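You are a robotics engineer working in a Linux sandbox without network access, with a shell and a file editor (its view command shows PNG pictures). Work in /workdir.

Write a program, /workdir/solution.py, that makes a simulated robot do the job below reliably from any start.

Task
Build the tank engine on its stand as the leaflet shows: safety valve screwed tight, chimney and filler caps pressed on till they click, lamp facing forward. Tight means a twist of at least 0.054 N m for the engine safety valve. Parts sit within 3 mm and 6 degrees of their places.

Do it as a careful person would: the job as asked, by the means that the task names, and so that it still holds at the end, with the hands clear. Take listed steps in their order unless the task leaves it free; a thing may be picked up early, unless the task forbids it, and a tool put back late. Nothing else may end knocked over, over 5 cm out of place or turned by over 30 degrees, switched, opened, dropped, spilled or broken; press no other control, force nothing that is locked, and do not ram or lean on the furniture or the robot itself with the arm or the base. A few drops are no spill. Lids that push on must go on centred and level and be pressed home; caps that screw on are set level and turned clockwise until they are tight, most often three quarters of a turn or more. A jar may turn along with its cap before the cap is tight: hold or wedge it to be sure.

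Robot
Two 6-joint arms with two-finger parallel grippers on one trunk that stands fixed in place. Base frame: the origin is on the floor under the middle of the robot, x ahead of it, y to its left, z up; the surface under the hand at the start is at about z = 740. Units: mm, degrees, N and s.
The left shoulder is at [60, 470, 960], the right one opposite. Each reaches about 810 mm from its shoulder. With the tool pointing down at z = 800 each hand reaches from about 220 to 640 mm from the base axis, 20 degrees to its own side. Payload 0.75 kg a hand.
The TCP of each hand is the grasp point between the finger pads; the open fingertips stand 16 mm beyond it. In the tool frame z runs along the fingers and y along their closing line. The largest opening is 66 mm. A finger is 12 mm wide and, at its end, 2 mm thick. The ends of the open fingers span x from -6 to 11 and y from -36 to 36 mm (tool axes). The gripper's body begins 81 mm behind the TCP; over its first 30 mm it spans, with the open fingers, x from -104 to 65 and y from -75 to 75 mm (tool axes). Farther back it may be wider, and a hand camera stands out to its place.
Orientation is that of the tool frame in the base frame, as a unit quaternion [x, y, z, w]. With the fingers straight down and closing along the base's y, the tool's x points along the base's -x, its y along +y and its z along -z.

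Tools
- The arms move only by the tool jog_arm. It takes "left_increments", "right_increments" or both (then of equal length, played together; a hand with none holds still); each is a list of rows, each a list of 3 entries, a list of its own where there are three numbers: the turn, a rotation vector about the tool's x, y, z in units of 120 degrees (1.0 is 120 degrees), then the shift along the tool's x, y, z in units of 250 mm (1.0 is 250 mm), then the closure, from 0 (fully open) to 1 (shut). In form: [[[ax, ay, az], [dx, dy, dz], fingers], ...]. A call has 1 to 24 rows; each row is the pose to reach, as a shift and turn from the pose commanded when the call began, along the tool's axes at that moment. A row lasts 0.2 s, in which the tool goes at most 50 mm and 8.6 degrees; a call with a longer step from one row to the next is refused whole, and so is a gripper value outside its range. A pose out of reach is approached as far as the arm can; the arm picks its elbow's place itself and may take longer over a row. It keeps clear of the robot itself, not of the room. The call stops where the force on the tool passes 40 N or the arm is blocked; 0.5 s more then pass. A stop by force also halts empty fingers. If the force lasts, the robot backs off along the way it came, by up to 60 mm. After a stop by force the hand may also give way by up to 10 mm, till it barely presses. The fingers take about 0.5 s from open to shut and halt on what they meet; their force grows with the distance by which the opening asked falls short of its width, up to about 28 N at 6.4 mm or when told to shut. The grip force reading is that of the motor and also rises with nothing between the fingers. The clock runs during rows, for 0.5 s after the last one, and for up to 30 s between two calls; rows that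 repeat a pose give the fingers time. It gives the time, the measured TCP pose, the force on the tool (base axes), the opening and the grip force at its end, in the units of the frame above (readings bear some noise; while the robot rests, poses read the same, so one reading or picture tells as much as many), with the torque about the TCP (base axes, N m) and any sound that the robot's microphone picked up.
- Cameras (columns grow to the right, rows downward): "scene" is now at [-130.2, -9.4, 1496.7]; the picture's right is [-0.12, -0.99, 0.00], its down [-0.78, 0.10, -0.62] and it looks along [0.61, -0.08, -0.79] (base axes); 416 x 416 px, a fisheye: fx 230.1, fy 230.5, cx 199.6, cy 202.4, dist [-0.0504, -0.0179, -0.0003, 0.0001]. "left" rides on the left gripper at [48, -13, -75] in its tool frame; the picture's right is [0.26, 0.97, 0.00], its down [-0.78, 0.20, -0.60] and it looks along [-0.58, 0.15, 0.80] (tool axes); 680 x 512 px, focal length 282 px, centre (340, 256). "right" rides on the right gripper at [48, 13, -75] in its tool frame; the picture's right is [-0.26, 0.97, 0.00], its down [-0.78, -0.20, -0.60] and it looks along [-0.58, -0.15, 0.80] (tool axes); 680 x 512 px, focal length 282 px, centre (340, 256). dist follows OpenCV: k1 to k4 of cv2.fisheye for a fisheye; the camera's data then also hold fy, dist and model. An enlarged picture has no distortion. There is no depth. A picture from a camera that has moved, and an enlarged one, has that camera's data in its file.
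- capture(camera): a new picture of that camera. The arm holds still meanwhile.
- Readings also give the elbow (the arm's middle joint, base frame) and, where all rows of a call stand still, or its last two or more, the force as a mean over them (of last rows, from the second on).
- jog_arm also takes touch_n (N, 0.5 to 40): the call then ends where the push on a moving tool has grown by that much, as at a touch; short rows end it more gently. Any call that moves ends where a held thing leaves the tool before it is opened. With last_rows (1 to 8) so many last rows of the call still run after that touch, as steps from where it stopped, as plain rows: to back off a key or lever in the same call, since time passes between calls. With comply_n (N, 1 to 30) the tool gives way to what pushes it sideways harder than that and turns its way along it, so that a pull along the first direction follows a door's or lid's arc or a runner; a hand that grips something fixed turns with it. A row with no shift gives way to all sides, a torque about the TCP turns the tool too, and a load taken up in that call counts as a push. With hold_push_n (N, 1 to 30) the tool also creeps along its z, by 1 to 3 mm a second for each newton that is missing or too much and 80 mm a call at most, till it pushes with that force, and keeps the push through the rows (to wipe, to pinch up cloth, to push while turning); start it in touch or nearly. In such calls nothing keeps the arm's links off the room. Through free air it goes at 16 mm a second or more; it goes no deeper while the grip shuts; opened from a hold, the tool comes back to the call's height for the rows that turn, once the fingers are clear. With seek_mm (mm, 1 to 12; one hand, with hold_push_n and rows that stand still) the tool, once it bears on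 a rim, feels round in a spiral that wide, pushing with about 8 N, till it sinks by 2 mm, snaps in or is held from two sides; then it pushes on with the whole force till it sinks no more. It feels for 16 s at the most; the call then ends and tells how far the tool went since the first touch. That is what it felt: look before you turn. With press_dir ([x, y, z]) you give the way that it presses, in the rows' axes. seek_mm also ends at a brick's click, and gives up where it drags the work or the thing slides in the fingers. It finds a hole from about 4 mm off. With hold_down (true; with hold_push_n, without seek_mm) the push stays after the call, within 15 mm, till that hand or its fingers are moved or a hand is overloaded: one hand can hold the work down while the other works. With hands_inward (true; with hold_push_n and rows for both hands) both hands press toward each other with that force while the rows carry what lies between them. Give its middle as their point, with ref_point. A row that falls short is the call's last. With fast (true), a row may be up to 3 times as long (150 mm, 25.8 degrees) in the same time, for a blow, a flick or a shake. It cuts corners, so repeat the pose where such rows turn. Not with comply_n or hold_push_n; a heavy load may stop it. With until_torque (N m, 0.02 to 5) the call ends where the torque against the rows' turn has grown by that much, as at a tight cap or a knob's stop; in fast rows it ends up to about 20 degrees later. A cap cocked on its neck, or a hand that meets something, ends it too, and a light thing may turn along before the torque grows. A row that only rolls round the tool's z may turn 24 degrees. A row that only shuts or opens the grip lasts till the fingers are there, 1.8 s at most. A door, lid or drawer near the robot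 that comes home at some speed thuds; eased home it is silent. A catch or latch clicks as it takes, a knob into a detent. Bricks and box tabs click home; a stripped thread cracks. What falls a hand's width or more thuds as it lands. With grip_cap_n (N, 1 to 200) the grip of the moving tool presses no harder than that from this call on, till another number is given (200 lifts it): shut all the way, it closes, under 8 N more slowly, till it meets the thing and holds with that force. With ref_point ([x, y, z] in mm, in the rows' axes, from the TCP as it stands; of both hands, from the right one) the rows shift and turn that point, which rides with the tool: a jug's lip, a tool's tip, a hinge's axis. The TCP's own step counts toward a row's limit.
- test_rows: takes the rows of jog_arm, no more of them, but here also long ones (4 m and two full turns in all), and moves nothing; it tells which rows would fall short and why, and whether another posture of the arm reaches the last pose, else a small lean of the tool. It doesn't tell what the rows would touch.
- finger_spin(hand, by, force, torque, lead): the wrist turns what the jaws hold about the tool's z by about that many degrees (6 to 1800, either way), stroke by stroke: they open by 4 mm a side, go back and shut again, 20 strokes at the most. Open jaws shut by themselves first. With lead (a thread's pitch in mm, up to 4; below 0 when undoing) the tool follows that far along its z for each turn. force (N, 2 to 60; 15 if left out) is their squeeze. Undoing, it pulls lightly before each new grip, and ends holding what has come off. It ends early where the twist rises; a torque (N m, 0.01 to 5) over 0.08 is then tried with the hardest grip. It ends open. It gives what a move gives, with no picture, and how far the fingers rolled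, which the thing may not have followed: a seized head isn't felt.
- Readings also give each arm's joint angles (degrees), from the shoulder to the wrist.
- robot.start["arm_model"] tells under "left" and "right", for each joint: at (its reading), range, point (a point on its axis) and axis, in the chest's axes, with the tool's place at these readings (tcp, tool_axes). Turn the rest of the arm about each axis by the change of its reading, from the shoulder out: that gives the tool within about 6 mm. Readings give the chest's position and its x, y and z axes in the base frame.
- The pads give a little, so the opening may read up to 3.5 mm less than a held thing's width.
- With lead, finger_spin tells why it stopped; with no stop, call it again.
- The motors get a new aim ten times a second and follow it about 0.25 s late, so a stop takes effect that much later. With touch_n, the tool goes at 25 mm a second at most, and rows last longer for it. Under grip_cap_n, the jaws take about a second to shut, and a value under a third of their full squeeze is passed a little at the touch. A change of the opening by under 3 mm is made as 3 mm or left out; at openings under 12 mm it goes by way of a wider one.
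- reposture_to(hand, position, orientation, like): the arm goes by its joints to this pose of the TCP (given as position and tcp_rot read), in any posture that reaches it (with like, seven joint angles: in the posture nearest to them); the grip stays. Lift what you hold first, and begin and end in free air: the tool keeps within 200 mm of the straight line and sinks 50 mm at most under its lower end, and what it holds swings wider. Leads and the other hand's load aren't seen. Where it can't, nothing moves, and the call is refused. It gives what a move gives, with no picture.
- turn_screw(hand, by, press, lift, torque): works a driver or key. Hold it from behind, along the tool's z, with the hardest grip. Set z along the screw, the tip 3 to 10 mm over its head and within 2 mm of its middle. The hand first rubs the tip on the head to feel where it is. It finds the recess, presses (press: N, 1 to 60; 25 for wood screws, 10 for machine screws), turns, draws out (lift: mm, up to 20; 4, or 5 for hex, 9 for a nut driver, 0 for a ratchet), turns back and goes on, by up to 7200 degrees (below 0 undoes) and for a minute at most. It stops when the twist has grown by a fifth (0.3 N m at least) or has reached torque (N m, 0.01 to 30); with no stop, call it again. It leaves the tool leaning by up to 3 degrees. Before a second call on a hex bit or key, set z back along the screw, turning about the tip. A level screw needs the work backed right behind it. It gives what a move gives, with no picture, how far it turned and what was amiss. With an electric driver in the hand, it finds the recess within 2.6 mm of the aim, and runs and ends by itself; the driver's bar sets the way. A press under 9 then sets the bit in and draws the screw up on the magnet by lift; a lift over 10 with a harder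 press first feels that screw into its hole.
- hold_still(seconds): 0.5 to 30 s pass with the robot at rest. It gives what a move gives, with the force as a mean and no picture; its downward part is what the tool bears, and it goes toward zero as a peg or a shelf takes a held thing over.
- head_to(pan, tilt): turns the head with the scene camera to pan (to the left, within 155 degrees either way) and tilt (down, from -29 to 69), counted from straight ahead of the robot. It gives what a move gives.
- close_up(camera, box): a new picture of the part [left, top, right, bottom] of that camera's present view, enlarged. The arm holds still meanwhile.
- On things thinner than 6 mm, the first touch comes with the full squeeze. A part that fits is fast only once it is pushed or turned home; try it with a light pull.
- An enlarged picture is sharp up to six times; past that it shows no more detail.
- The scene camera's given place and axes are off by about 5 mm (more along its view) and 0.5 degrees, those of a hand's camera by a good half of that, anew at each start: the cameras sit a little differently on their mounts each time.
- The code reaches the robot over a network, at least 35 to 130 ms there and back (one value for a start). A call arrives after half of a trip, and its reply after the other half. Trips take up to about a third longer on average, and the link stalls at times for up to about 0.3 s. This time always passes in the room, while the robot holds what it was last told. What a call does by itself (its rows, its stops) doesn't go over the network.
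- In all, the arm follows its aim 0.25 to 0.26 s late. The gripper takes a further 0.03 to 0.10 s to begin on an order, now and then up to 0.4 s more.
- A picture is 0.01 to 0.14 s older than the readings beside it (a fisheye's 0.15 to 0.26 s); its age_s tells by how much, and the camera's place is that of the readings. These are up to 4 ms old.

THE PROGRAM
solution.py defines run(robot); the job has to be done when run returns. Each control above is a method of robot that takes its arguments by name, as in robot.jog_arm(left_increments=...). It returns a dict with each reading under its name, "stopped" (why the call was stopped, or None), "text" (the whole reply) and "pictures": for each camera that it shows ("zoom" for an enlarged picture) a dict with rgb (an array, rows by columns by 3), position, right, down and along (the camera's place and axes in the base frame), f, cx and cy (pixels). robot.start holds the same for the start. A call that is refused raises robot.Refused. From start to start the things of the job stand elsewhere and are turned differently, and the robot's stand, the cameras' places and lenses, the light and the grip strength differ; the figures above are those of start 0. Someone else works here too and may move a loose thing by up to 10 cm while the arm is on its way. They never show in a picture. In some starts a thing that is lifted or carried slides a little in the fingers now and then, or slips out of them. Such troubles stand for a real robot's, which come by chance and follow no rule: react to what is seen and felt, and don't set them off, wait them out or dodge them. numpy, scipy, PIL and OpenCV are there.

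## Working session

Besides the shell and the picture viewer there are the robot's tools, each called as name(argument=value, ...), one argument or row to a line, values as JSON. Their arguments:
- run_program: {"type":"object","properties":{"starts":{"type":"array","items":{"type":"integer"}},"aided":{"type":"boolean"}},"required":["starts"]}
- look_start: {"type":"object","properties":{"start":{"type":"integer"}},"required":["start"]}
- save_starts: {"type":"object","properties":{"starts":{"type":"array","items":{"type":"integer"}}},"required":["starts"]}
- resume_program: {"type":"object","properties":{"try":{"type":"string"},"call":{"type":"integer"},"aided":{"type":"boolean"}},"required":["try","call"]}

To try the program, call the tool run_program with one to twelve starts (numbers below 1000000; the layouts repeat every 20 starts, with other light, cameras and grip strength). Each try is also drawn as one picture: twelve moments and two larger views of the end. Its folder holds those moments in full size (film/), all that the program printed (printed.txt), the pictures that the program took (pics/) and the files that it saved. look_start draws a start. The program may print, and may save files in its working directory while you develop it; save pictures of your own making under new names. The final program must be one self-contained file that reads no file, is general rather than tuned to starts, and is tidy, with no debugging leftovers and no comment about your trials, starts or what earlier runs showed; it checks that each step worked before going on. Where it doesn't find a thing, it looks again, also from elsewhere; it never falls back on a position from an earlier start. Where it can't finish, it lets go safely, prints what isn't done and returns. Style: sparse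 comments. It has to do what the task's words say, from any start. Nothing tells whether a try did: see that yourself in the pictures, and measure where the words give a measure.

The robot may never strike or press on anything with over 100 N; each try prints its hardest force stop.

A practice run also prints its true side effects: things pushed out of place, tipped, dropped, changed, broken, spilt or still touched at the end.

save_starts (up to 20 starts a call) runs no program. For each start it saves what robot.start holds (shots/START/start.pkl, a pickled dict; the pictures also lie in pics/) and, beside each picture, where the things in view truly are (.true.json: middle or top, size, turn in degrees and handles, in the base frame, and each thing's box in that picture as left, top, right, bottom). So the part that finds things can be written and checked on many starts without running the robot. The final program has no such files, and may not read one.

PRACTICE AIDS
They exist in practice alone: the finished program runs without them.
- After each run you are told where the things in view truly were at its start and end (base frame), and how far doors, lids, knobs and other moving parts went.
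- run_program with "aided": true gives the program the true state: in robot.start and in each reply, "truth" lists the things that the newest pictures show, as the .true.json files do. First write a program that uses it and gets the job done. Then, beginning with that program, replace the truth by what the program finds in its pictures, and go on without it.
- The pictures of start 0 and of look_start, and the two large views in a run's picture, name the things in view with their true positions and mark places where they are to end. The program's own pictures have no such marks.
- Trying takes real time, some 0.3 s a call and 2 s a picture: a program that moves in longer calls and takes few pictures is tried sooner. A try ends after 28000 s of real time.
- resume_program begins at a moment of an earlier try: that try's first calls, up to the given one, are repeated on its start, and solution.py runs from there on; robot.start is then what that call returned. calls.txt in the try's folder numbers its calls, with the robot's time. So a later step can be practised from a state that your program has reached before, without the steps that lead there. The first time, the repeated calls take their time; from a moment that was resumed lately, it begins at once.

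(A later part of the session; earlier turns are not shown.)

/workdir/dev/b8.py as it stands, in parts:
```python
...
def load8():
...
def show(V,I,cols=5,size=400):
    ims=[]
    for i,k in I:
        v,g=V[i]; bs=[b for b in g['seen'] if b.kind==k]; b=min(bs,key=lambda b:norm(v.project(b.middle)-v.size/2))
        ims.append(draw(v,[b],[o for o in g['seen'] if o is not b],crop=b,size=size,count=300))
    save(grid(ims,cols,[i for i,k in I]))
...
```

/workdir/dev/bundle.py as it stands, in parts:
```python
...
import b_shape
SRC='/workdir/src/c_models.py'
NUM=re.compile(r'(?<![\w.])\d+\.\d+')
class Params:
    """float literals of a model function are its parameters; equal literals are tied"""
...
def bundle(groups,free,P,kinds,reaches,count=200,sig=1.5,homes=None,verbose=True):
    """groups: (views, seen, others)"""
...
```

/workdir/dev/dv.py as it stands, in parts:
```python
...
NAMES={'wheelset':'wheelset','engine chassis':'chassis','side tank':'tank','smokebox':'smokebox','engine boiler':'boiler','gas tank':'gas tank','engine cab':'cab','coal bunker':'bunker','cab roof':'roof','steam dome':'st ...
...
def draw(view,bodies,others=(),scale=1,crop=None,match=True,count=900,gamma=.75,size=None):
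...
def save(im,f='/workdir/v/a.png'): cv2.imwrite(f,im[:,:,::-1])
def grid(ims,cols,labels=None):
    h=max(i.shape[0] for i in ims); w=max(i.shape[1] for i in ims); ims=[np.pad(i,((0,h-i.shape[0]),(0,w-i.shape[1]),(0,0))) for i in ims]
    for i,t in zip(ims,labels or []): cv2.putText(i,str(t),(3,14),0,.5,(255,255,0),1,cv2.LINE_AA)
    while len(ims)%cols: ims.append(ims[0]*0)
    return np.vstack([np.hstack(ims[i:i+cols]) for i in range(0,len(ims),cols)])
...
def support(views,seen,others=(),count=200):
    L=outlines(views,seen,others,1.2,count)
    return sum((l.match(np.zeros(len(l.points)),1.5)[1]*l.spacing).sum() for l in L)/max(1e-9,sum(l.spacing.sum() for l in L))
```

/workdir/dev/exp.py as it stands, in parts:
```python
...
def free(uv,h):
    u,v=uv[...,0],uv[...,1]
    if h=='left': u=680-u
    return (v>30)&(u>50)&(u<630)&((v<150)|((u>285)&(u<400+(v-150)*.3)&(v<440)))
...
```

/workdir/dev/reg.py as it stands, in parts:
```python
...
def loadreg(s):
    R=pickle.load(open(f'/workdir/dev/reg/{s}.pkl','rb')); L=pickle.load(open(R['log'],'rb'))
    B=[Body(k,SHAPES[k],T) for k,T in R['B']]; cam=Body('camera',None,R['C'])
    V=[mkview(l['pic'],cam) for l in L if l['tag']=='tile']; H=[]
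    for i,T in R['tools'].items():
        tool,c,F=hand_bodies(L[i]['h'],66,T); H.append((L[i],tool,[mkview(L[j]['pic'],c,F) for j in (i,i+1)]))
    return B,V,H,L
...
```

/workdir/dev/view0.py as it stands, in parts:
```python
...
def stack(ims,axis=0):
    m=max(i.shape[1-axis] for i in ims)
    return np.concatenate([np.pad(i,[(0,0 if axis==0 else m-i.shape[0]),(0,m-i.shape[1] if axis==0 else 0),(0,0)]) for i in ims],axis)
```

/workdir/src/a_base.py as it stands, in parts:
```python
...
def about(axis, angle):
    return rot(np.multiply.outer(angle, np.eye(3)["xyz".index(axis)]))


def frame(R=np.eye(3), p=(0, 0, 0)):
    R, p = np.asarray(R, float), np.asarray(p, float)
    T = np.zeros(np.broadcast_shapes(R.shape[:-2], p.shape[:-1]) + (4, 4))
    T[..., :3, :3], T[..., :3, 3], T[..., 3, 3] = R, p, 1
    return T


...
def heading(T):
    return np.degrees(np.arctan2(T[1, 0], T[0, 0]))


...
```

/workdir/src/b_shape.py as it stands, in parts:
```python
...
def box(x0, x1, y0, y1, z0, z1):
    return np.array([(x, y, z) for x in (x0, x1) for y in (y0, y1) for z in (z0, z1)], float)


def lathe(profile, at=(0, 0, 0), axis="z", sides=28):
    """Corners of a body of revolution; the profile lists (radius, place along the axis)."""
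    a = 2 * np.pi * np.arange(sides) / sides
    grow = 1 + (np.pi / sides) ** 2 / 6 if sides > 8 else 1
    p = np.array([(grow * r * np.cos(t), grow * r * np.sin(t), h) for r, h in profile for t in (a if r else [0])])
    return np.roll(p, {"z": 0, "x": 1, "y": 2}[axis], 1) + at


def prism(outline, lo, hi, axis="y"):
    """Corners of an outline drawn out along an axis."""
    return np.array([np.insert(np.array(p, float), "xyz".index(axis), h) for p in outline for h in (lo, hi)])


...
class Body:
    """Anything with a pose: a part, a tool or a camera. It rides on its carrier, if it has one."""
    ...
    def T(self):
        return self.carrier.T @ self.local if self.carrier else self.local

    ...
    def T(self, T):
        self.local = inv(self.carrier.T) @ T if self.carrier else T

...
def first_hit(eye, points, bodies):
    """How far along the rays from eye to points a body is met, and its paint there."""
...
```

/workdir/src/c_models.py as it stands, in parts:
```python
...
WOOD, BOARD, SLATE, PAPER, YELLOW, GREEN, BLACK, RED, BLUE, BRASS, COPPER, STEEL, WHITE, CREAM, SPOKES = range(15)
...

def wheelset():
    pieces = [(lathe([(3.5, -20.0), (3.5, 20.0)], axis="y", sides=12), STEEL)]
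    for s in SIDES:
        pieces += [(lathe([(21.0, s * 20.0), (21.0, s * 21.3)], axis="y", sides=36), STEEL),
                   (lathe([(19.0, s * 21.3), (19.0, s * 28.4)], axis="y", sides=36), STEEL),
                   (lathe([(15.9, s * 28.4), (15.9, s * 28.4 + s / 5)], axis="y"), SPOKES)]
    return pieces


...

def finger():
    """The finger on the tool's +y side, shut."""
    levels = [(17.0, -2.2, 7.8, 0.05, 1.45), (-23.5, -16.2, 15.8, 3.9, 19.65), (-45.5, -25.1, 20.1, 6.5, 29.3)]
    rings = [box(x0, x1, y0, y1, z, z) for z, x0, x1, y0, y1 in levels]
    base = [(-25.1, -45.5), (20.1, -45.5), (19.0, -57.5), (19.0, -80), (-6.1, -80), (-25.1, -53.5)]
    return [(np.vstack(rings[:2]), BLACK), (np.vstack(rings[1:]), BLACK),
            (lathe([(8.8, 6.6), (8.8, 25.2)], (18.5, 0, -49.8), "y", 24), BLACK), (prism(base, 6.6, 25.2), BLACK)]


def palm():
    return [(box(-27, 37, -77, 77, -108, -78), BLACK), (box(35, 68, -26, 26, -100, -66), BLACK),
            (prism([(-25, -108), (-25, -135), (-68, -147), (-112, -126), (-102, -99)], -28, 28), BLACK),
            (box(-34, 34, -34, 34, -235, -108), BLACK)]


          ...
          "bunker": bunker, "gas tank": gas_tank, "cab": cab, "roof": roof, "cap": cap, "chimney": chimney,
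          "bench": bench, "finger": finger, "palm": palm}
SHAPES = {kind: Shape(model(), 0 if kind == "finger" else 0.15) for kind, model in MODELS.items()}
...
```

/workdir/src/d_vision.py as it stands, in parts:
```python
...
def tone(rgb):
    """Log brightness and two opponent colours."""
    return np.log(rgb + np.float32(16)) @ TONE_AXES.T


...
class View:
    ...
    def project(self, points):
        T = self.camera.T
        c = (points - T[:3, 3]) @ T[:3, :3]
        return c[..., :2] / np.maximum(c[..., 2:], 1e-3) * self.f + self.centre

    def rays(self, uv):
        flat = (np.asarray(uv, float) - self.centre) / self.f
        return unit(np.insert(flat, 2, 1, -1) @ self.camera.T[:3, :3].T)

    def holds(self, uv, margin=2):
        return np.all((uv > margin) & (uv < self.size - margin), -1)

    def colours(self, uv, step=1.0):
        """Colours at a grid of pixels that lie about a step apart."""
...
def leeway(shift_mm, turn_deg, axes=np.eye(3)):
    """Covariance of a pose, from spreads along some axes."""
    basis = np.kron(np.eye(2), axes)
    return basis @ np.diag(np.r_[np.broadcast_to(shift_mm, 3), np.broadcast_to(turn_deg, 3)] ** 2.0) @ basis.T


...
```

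View /workdir/v/a.png

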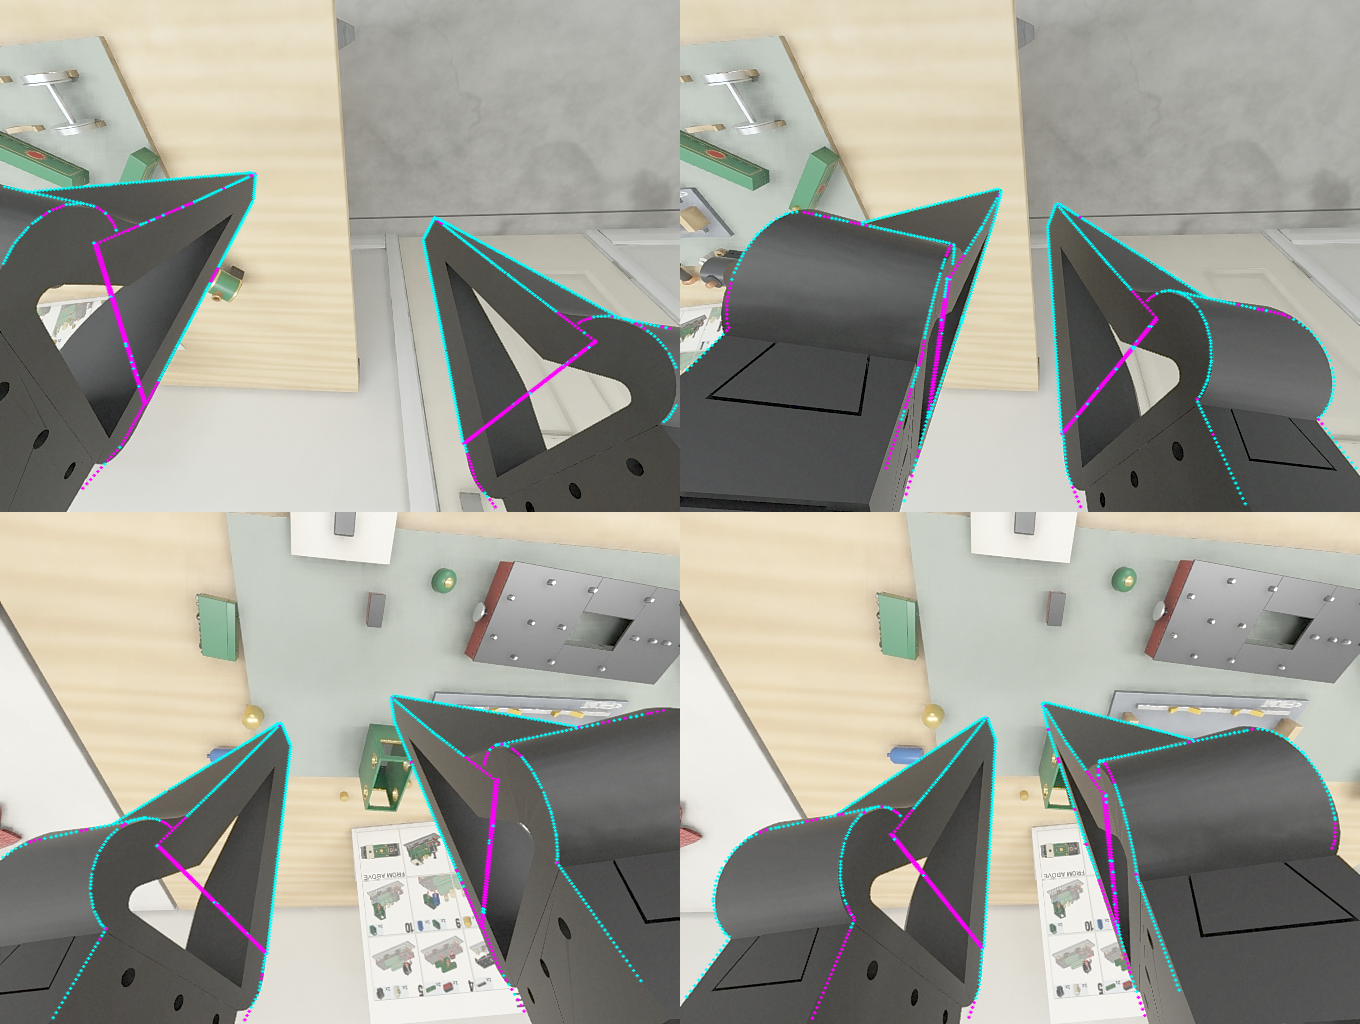

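```bash
cd /workdir && python3 - <<'E'
s=open('src/c_models.py').read()
a=s.index('def finger():'); b=s.index('def palm():')
s=s[:a]+'''def finger():
    """The finger on the tool's +y side, shut."""
    blade = np.vstack([box(-2.2, 7.8, 0.05, 1.45, 17.0, 17.0), box(-23.8, 20.1, 6.0, 29.5, -45.5, -45.5)])
    base = [(-23.8, -45.5), (20.1, -45.5), (19.0, -57.5), (19.0, -80), (-6.1, -80), (-25.1, -53.5)]
    return [(blade, BLACK), (lathe([(8.8, 6.7), (8.8, 25.3)], (18.5, 0, -49.8), "y", 24), BLACK),
            (prism(base, 6.3, 25.3), BLACK)]


'''+s[b:]
open('src/c_models.py','w').write(s)
E
cat > /tmp/t.py <<'E'
import sys; sys.path.insert(0,'/workdir/dev')
from reg import *
def ortho(V,z,xs,ys):
    P=np.stack(np.broadcast_arrays(xs[:,None],ys[None],z),-1).astype(float)
    im=np.zeros(P.shape,np.float32); best=np.full(P.shape[:2],1e9)
    for v in V:
        uv=v.project(P); d=np.abs(uv/v.size-.5).max(-1); m=(d<.5)&(d<best); im[m]=v.colours(uv)[m]; best[m]=d[m]
    return im.astype(np.uint8)
ims=[]
for s in range(20):
    if s==18: continue
    B,V,H,L=loadreg(s); x,y=B[0].T[:2,3]
    if s in(0,2,5,7,11,16):
        ims.append(ortho(V,740,x+np.arange(400,-340,-2.),y+np.arange(720,-760,-2.)))
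    def med(v,F=()):
        uv=np.stack(np.meshgrid(np.arange(4,v.size[0]-4,12.),np.arange(4,v.size[1]-4,12.)),-1).reshape(-1,2); r=v.rays(uv); p=v.eye+r*((740-v.eye[2])/r[:,2])[:,None]
        t,paint=first_hit(v.eye,p,B+list(F)); c=v.colours(uv[:,None])[:,0]; tab=(paint<0)&(r[:,2]<0)&(abs(p[:,0]-x)<220)&(abs(p[:,1]-y)<500)
        return [np.median(c[m],0).astype(int) if m.sum()>20 else None for m in(paint==BOARD,tab)]
    if s in(0,1,2,3):
        print(s,'tiles',*[med(v)[0] for v in V[1:5]]); 
        print('   hand',*[med(vs[0],vs[0].screens)[0] for l,t,vs in H]); print('   far ',*[med(vs[1],vs[0].screens)[0] for l,t,vs in H])
    m=[med(v) for v in V]; print(s,np.median([a for a,b in m if a is not None],0),np.median([b for a,b in m if b is not None],0))
save(grid(ims,2))
E
python3 /tmp/t.py
```

```text
0 tiles [144 147 130] [135 137 120] [148 151 134] [155 158 140]
   hand [153 164 151] [131 141 130] [144 155 142] [141 153 139] [157 169 155] [151 159 145] [154 162 147] [152 160 146] [148 157 142] [164 173 157]
   far  None [136 147 134] [138 149 136] [128 139 126] [139 151 137] [153 161 146] [150 158 144] [144 152 137] [153 162 147] [154 162 147]
0 [146. 150. 132.] [204.5 175.  125. ]
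1 tiles [149 155 138] [148 153 137] [152 157 141] [149 154 137]
   hand [138 140 125] [147 149 132] [141 143 127] [135 137 121] [138 139 124] [137 140 122] [132 136 119] [145 148 130] [154 158 139] [143 146 128]
   far  [154 155 138] [142 144 128] [137 138 123] [146 148 131] [137 138 123] [136 140 123] [146 150 132] [135 138 121] [142 145 128] [146 149 131]
1 [150.5 156.  139.5] [211.5 183.5 133.5]
2 tiles [136 138 121] [141 144 127] [131 133 117] [134 137 119]
   hand [157 158 138] [150 151 131] [145 146 127] [151 152 132] [161 162 141] [153 164 151] [149 160 146] [150 161 148] [164 176 162] [160 172 157]
   far  [157 158 138] [167 169 147] [140 142 123] [145 146 127] [152 154 133] [144 155 142] [151 162 148] [165 177 163] [162 174 160] [145 155 142]
2 [134. 137. 120.] [189.5 160.5 113. ]
3 tiles [152 156 136] [154 158 138] [153 157 137] [140 144 125]
   hand [145 150 131] [134 138 120] [171 176 154] [150 156 136] [148 153 134] [162 165 144] [139 142 124] [143 146 127] [152 155 135] [145 147 129]
   far  [128 134 115] [137 142 124] [149 154 135] [163 168 147] [137 140 122] [150 153 133] [151 154 134] [160 164 143] [151 154 134] [138 140 122]
3 [152. 156. 136.] [206. 175. 123.]
4 [160.5 167.5 152.5] [219. 190. 139.]
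5 [138. 136. 111.] [189.5 150.5  98. ]
6 [121.5 133.5 123.5] [166.5 149.5 111. ]
7 [149. 155. 139.] [199.  173.5 126.5]
8 [151.5 155.5 134. ] [210.  178.5 123.5]
9 [170.  175.  154.5] [240.  205.5 146.5]
10 [144.  153.  137.5] [195.5 173.  124.5]
11 [165. 171. 153.] [222.5 194.  141. ]
12 [150.5 157.  141.5] [211.  178.5 130. ]
13 [139.  142.5 124.5] [191.5 158.5 112. ]
14 [136. 143. 129.] [190.5 165.  120. ]
15 [154.  159.  139.5] [209.  177.  125.5]
16 [174.5 173.  150.5] [235.5 196.5 141. ]
17 [154.5 163.  147.5] [207.  181.5 132. ]
19 [141.5 151.5 134. ] [197. 172. 122.]
```

View /workdir/v/a.png

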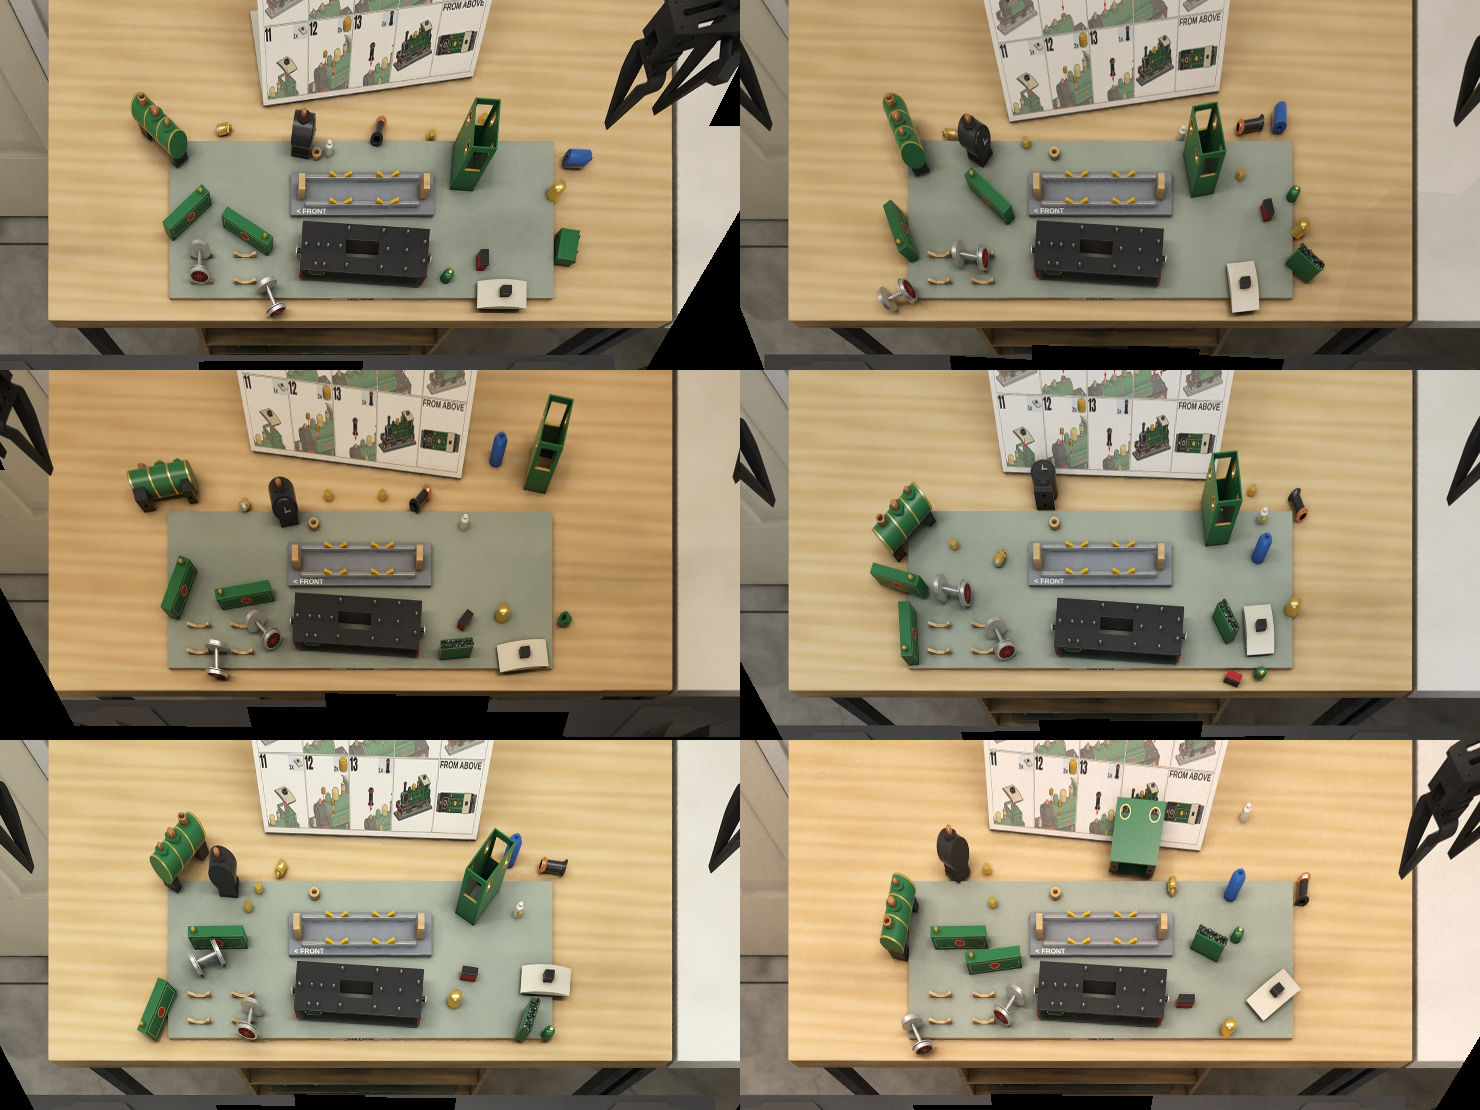

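```bash
cd /workdir && cat > /tmp/t.py <<'E'
import sys; sys.path.insert(0,'/workdir/dev')
from reg import *
ims=[]
for s in (0,5):
    B,V,H,L=loadreg(s)
    ims+= [H[0][2][0].levels[0][200:],H[5][2][0].levels[0][200:]]
    print([x for x in (L[0]['truth']) if x['name'] not in NAMES])
print({x['name'] for s in range(20) for f in glob.glob(f'shots/{s}/pics/*.true.json') for x in json.load(open(f))['things']}-set(NAMES))
save(grid(ims,2))
E
python3 /tmp/t.py; ls runs/016_start0/film | head -20
```

```text
[]
[]
set()
00_0s.png
01_6s.png
02_12s.png
03_17s.png
04_22s.png
05_29s.png
06_41s.png
07_46s.png
08_51s.png
09_57s.png
10_64s.png
11_69s.png
```

View /workdir/runs/016_start0/film.png

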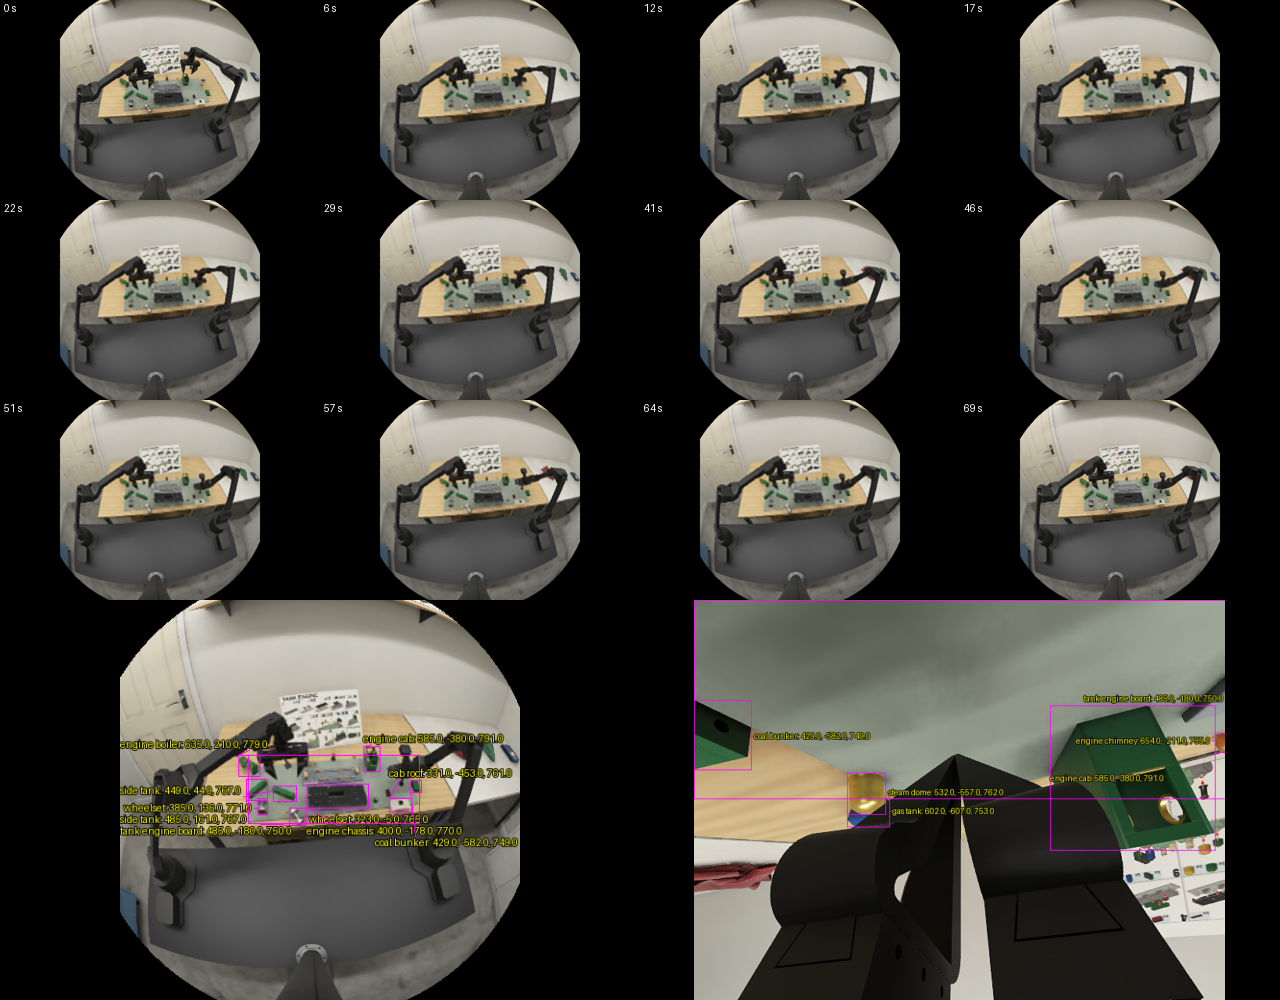

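```bash
cd /workdir && python3 - <<'E'
s=open('src/c_models.py').read()
s=s.replace('''def wheelset():''','''def table():
    return [(box(-620.0, 620.0, -450.0, 240.0, -39.0, -9), WOOD)]


def leaflet():
    return [(prism([(0, 0), (130.0, 266.0), (200.0, 0)], -210.0, 210.0), PAPER)]


def wheelset():''').replace('"bench": bench,','"bench": bench, "table": table, "leaflet": leaflet,')
open('src/c_models.py','w').write(s)
E
cat > /tmp/t.py <<'E'
import sys; sys.path.insert(0,'/workdir/dev')
from reg import *
from bundle import *
groups=[]; free={}; show=[]
for s in (0,2,5,7,11):
    B,V,H,L=loadreg(s); x,y=B[0].T[:2,3]; best=(0,)
    for dx in range(200,280,15):
      for dy in(-15,15):
        for a in(-8,0,8):
            b=Body('leaflet',SHAPES['leaflet'],frame(about('z',a),[x+dx,y+dy,740])); fit(V[7:11],[b],{b:leeway([20,20,.01],[.01,.01,5])},B,reaches=(25,12),count=100)
            best=max(best,(support(V[7:11],[b],B),b),key=lambda t:t[0])
    b=best[1]; t=Body('table',SHAPES['table'],B[0].T); free[b]=leeway([20,20,.01],[.01,.01,5])
    groups.append((V+[vs[0] for _,_,vs in H],[b,t],B)); show+=[(H[0][2][0],[b,t],B),(H[5][2][0],[b,t],B)]
P=Params(); bundle(groups,free,P,['leaflet','table'],(40,30,20,12,8,4,2),sig=40)
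for b,g in zip(free,groups): print(b.T[:2,3]-g[2][0].T[:2,3],heading(b.T))
save(grid([draw(*a) for a in show[:4]],2))
E
python3 /tmp/t.py
```

```text
reach 40 support 0.724
reach 30 support 0.734
reach 20 support 0.744
reach 12 support 0.707
reach 8 support 0.669
reach 4 support 0.642
reach 2 support 0.649
leaflet: 130.0>369.66? 266.0>676.14? 200.0>2.60 210.0>210.47
table: 620.0>624.05 450.0>444.01 240.0>240.84 39.0>9.37
[215.62 -14.74] 8.238578670882681
[181.87 -28.13] 8.474954366551728
[208.26   8.56] -7.8301204852384805
[183.   -17.13] -2.0510697731297447
[202.51 -20.22] -1.8859548940073516
```

View /workdir/v/a.png

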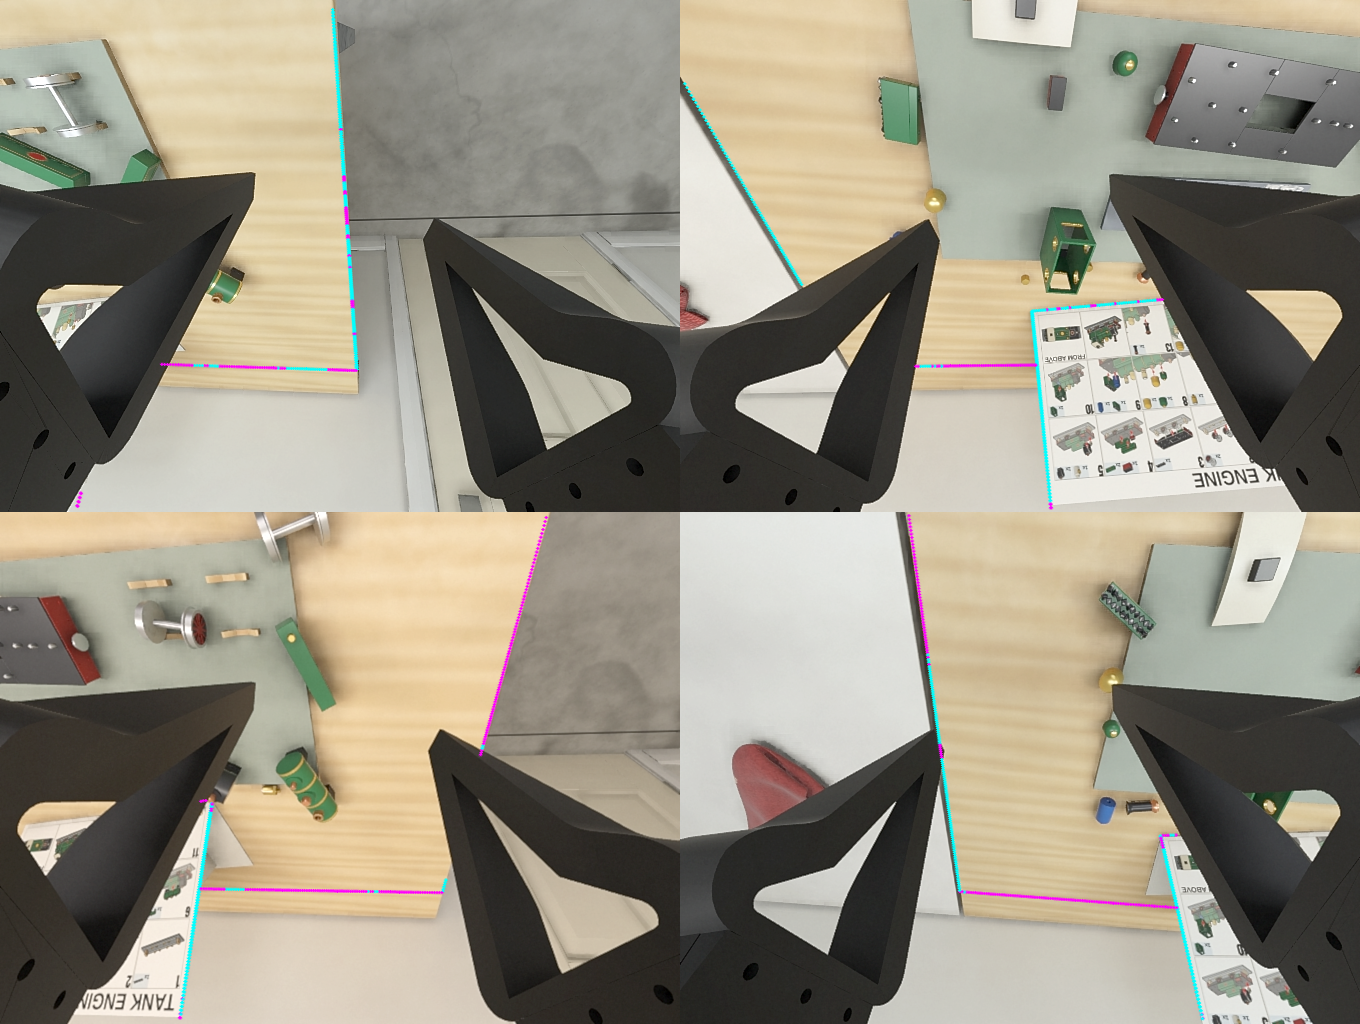

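```bash
cd /workdir && sed -i 's/box(-620.0, 620.0, -450.0, 240.0, -39.0, -9)/box(-625, 625, -560, 240, -39, -9)/; s/prism(\[(0, 0), (130.0, 266.0), (200.0, 0)\], -210.0, 210.0)/prism([(0, 0), (150, 274), (210, 0)], -210.5, 210.5)/' src/c_models.py && cat > dev/colour.py <<'E'
import sys; sys.path.insert(0,'/workdir/dev')
from reg import *
from b8 import load8
rng=np.random.default_rng(0); S={}; cover={}
def samples(v,B,F,step):
    g=np.stack(np.meshgrid(np.arange(3,v.size[0]-3,step),np.arange(3,v.size[1]-3,step)),-1).astype(float); uv=g.reshape(-1,2); p=v.eye+v.rays(uv)*100
    hit=np.full(len(p),np.inf); paint=np.full(len(p),-1); who=paint.copy()
    for k,b in enumerate(B+list(F)):
        t,pt=first_hit(v.eye,p,[b]); m=t<hit; hit[m]=t[m]; paint[m]=pt[m]; who[m]=k
    lab=(paint+20*who).reshape(g.shape[:2]).astype(np.float32); K=np.ones((3,3),np.uint8)
    ok=(cv2.erode(lab,K)==cv2.dilate(lab,K)).ravel()&(paint>=0)
    X=v.eye+(p-v.eye)*np.minimum(hit,99)[:,None]; kinds=np.array([b.kind for b in B+list(F)])[who]
    ok&=~((kinds=='table')&(X[:,0]>B[0].T[0,3]+160))
    return v.colours(g).reshape(-1,3)[ok],paint[ok],kinds[ok]
def add(key,Z):
    c,p,k=(np.concatenate(z) for z in zip(*Z)); ref=np.median(c[p==BOARD],0); c=c*np.array([150,156,138])/ref
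    for pk in set(zip(p.tolist(),k.tolist())):
        m=np.flatnonzero((p==pk[0])&(k==pk[1])); S.setdefault(pk,[]).append(c[rng.choice(m,min(len(m),250),replace=False)])
for s in range(20):
    if s==18: continue
    B,V,H,L=loadreg(s); good=[b for b in B[1:] if support([v for v in V if v.holds(v.project(b.middle),10)],[b],B)>.5]; bad={b.kind for b in B[1:] if b not in good}
    B.append(Body('table',SHAPES['table'],B[0].T))
    def clean(z): m=~np.isin(z[2],list(bad)); return [a[m] for a in z]
    add(s,[clean(samples(v,B,[],2)) for v in V[1:5]+V[7:11]])
    for h in HANDS:
        Z=[clean(samples(v,B,v.screens,3)) for l,t,vs in H[1::2] if l['h']==h for v in vs]
        if Z: add(s,Z)
    print(s,bad,end=' ',flush=True)
B,bench,G,V,scene,store=load8(); tab=Body('table',SHAPES['table'],bench.T)
for h in HANDS:
    gs=[g for g in G.values() if g['h']==h and support(g['views'],g['seen'])>.55]
    for i in range(0,len(gs),5): add(0,[samples(v,g['seen']+[tab],g['F'],6) for g in gs[i:i+5] for v in g['views']])
pickle.dump({k:np.vstack(v) for k,v in S.items()},open('dev/colours.pkl','wb'))
E
time python3 dev/colour.py; cat > /tmp/t.py <<'E'
import sys; sys.path.insert(0,'/workdir/dev')
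from dv import *
S=pickle.load(open('dev/colours.pkl','rb')); N='WOOD BOARD SLATE PAPER YELLOW GREEN BLACK RED BLUE BRASS COPPER STEEL WHITE CREAM SPOKES'.split(); ims=[]; lab=[]
for (p,k),c in sorted(S.items()):
    if len(c)<200: continue
    t=tone(c); im=np.zeros((130,260,3),np.uint8)+np.uint8([40,0,60])
    for (a,b,d),col in list(zip(t,c))[::max(1,len(c)//4000)]:
        for x,y in((65+b*40,105-d*35),(130+(a-3)*48,105-d*35)): im[int(np.clip(y,0,129)),int(np.clip(x,0,259))]=np.clip(col*1.2+20,0,255)
    im[:,[0,65,130]]=70; im[105]=70; ims.append(im); lab.append(N[p]+' '+k)
save(grid(ims,6,lab))
E
python3 /tmp/t.py
```

```text
0 set() 1 set() 2 set() 3 set() 4 set() 5 set() 6 set() 7 set() 8 set() 9 set() 10 set() 11 set() 12 set() 13 set() 14 {'cap'} 15 set() 16 set() 17 set() 19 set() 
real	0m36.953s
user	0m35.163s
sys	0m0.963s
```

View /workdir/v/a.png

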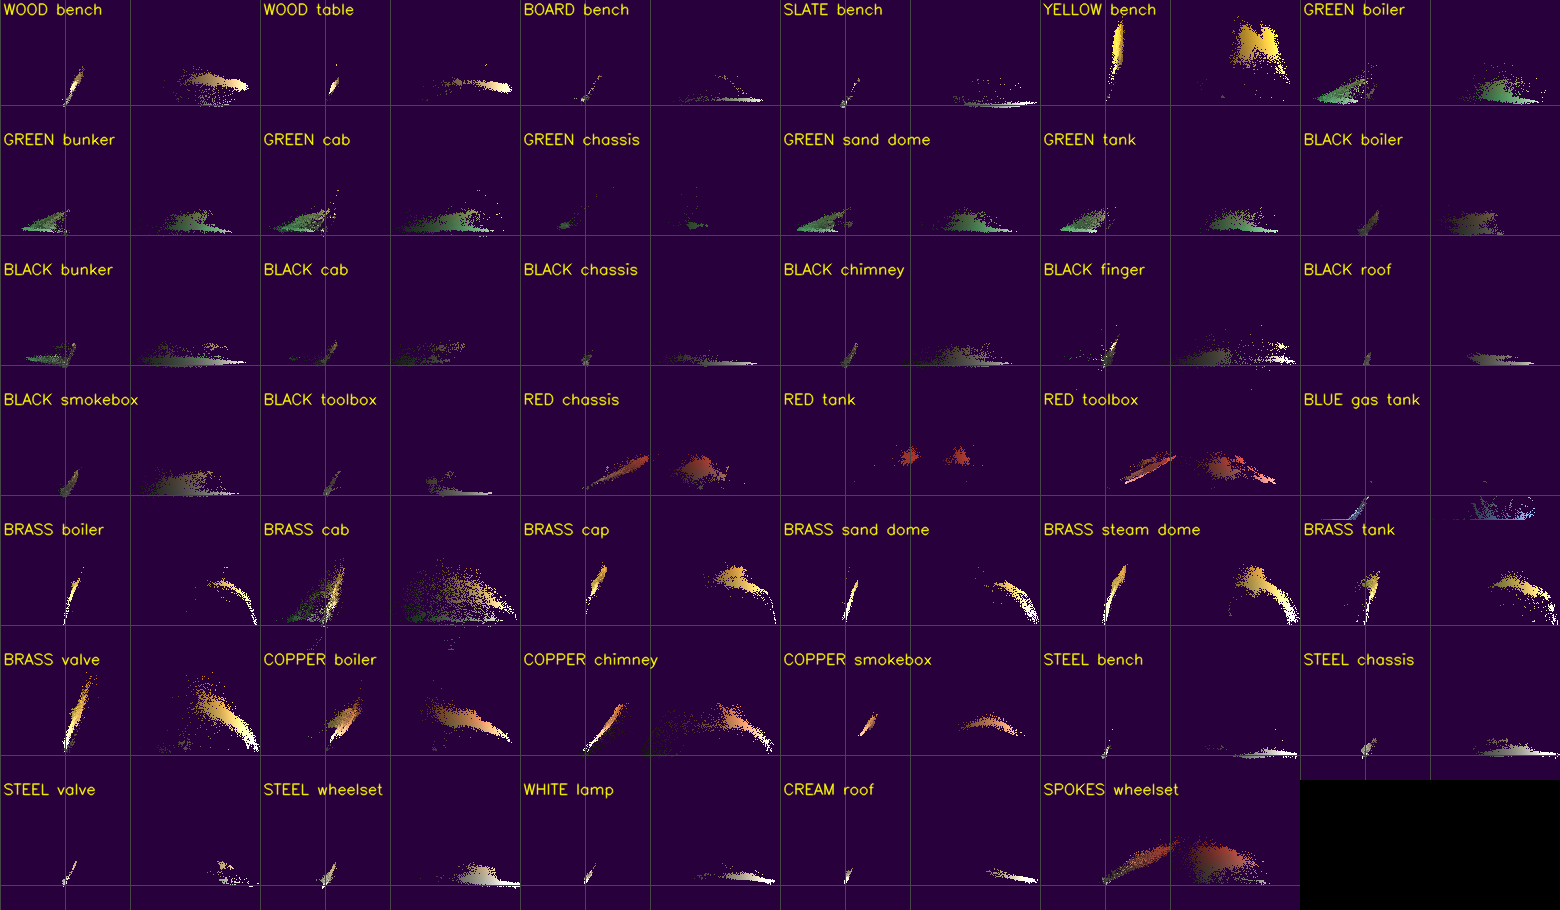

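```bash
cd /workdir && cat > dev/gmm.py <<'E'
import sys; sys.path.insert(0,'/workdir/dev')
from dv import *
S=pickle.load(open('dev/colours.pkl','rb')); N='WOOD BOARD SLATE PAPER YELLOW GREEN BLACK RED BLUE BRASS COPPER STEEL WHITE CREAM SPOKES'.split(); rng=np.random.default_rng(0)
skip={(BRASS,'cab'),(BLACK,'bunker')}; out=[]
for p,name in enumerate(N):
    if p==PAPER: out.append('    PAPER: [(1, 5.4, 0.03, 0.08, 0.18, 0, 0.04, 0, 0.02, 0.05)],'); continue
    W={'table':4,'cap':3,'valve':2}
    X=tone(np.vstack([c[rng.choice(len(c),min(len(c),2000)*W.get(k,1))] for (q,k),c in S.items() if q==p and (q,k) not in skip]))
    K={'GREEN':2,'BLACK':3,'BRASS':3,'STEEL':2,'WOOD':2,'BOARD':2,'COPPER':2,'RED':2,'SPOKES':2,'WHITE':2}.get(name,1); best=None
    for tr in range(6):
        mu=X[rng.choice(len(X),K)]; C=np.array([np.cov(X.T)]*K); w=np.ones(K)/K
        for it in range(40):
            d=X[:,None]-mu; l=w*np.exp(-.5*np.einsum('nki,kij,nkj->nk',d,np.linalg.inv(C),d))/np.sqrt(np.linalg.det(C))/15.75
            r=l/(l.sum(1,keepdims=True)+.02); n=r.sum(0); w=n/n.sum(); mu=r.T@X/n[:,None]; d=X[:,None]-mu
            C=np.einsum('nk,nki,nkj->kij',r,d,d)/n[:,None,None]+np.diag([.08,.022,.028])**2
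        ll=np.log(l.sum(1)+.02).mean()
        if best is None or ll>best[0]: best=(ll,w,mu,C)
    _,w,mu,C=best; f=lambda x:'%g'%(round(float(x),2)+0.)
    rows=['('+', '.join(map(f,[w[k],*mu[k],*np.linalg.cholesky(C[k])[np.tril_indices(3)]]))+')' for k in np.argsort(-w)]
    out.append('    %s: ['%name+(',\n'+' '*(7+len(name))).join(rows)+'],')
print('\n'.join(out))
E
python3 dev/gmm.py | tee /tmp/gmm.txt
```

```text
    WOOD: [(0.88, 5.25, 0.21, 0.54, 0.13, -0.01, 0.04, -0.02, 0.03, 0.05),
           (0.12, 4.59, 0.3, 0.69, 0.22, 0, 0.04, 0.01, 0.05, 0.07)],
    BOARD: [(0.97, 5.1, -0.05, 0.14, 0.13, 0, 0.02, 0, 0, 0.03),
            (0.03, 4.36, -0.04, 0.15, 0.35, -0.01, 0.04, 0.01, 0.01, 0.04)],
    SLATE: [(1, 4.98, -0.03, -0.02, 0.21, 0.01, 0.03, 0, 0.01, 0.04)],
    PAPER: [(1, 5.4, 0.03, 0.08, 0.18, 0, 0.04, 0, 0.02, 0.05)],
    YELLOW: [(1, 4.88, 0.34, 1.78, 0.24, -0.04, 0.04, 0.02, 0.04, 0.2)],
    GREEN: [(0.67, 4.46, -0.76, 0.19, 0.27, 0.03, 0.19, -0.03, 0, 0.05),
            (0.33, 4.18, -0.51, 0.36, 0.25, 0.05, 0.19, 0.07, 0.07, 0.09)],
    BLACK: [(0.58, 4.34, 0.02, 0.05, 0.32, 0, 0.03, -0.01, 0, 0.04),
            (0.27, 3.82, 0.01, 0.13, 0.29, 0.03, 0.07, 0.02, 0.03, 0.06),
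            (0.15, 3.94, 0.16, 0.34, 0.24, 0.03, 0.07, 0.05, 0.1, 0.07)],
    RED: [(0.88, 4.06, 1.27, 0.85, 0.15, 0.03, 0.28, 0.02, 0.14, 0.05),
          (0.12, 4.51, 0.97, 0.71, 0.41, -0.21, 0.3, -0.23, 0.16, 0.06)],
    BLUE: [(1, 4.47, -0.61, -0.96, 0.19, -0.02, 0.13, 0, 0.11, 0.05)],
    BRASS: [(0.65, 4.93, 0.26, 1.14, 0.17, 0.01, 0.05, -0.04, 0.03, 0.07),
            (0.19, 5.36, 0.13, 0.68, 0.19, -0.06, 0.05, -0.22, 0.15, 0.12),
            (0.16, 4.73, 0.43, 1.45, 0.17, 0, 0.06, 0.02, 0.08, 0.08)],
    COPPER: [(0.76, 4.85, 0.57, 0.89, 0.24, -0.08, 0.09, -0.12, 0.08, 0.07),
             (0.24, 4.38, 0.52, 0.98, 0.23, -0.03, 0.16, 0, 0.03, 0.13)],
    STEEL: [(0.73, 5.03, 0, 0.05, 0.35, 0.01, 0.03, 0, 0.03, 0.06),
            (0.27, 4.87, 0.06, 0.26, 0.15, 0.03, 0.1, 0.04, 0.14, 0.06)],
    WHITE: [(0.89, 5.19, 0.04, 0.16, 0.25, -0.01, 0.03, -0.04, 0.01, 0.04),
            (0.11, 4.97, 0.09, 0.26, 0.16, 0.01, 0.04, 0, 0.04, 0.04)],
    CREAM: [(1, 5.41, 0.05, 0.17, 0.11, 0, 0.03, -0.01, 0.01, 0.04)],
    SPOKES: [(0.78, 4.06, 1.12, 0.76, 0.25, -0.05, 0.23, -0.02, 0.13, 0.06),
             (0.22, 3.79, 0.63, 0.51, 0.2, 0.01, 0.36, 0.01, 0.22, 0.08)],
```

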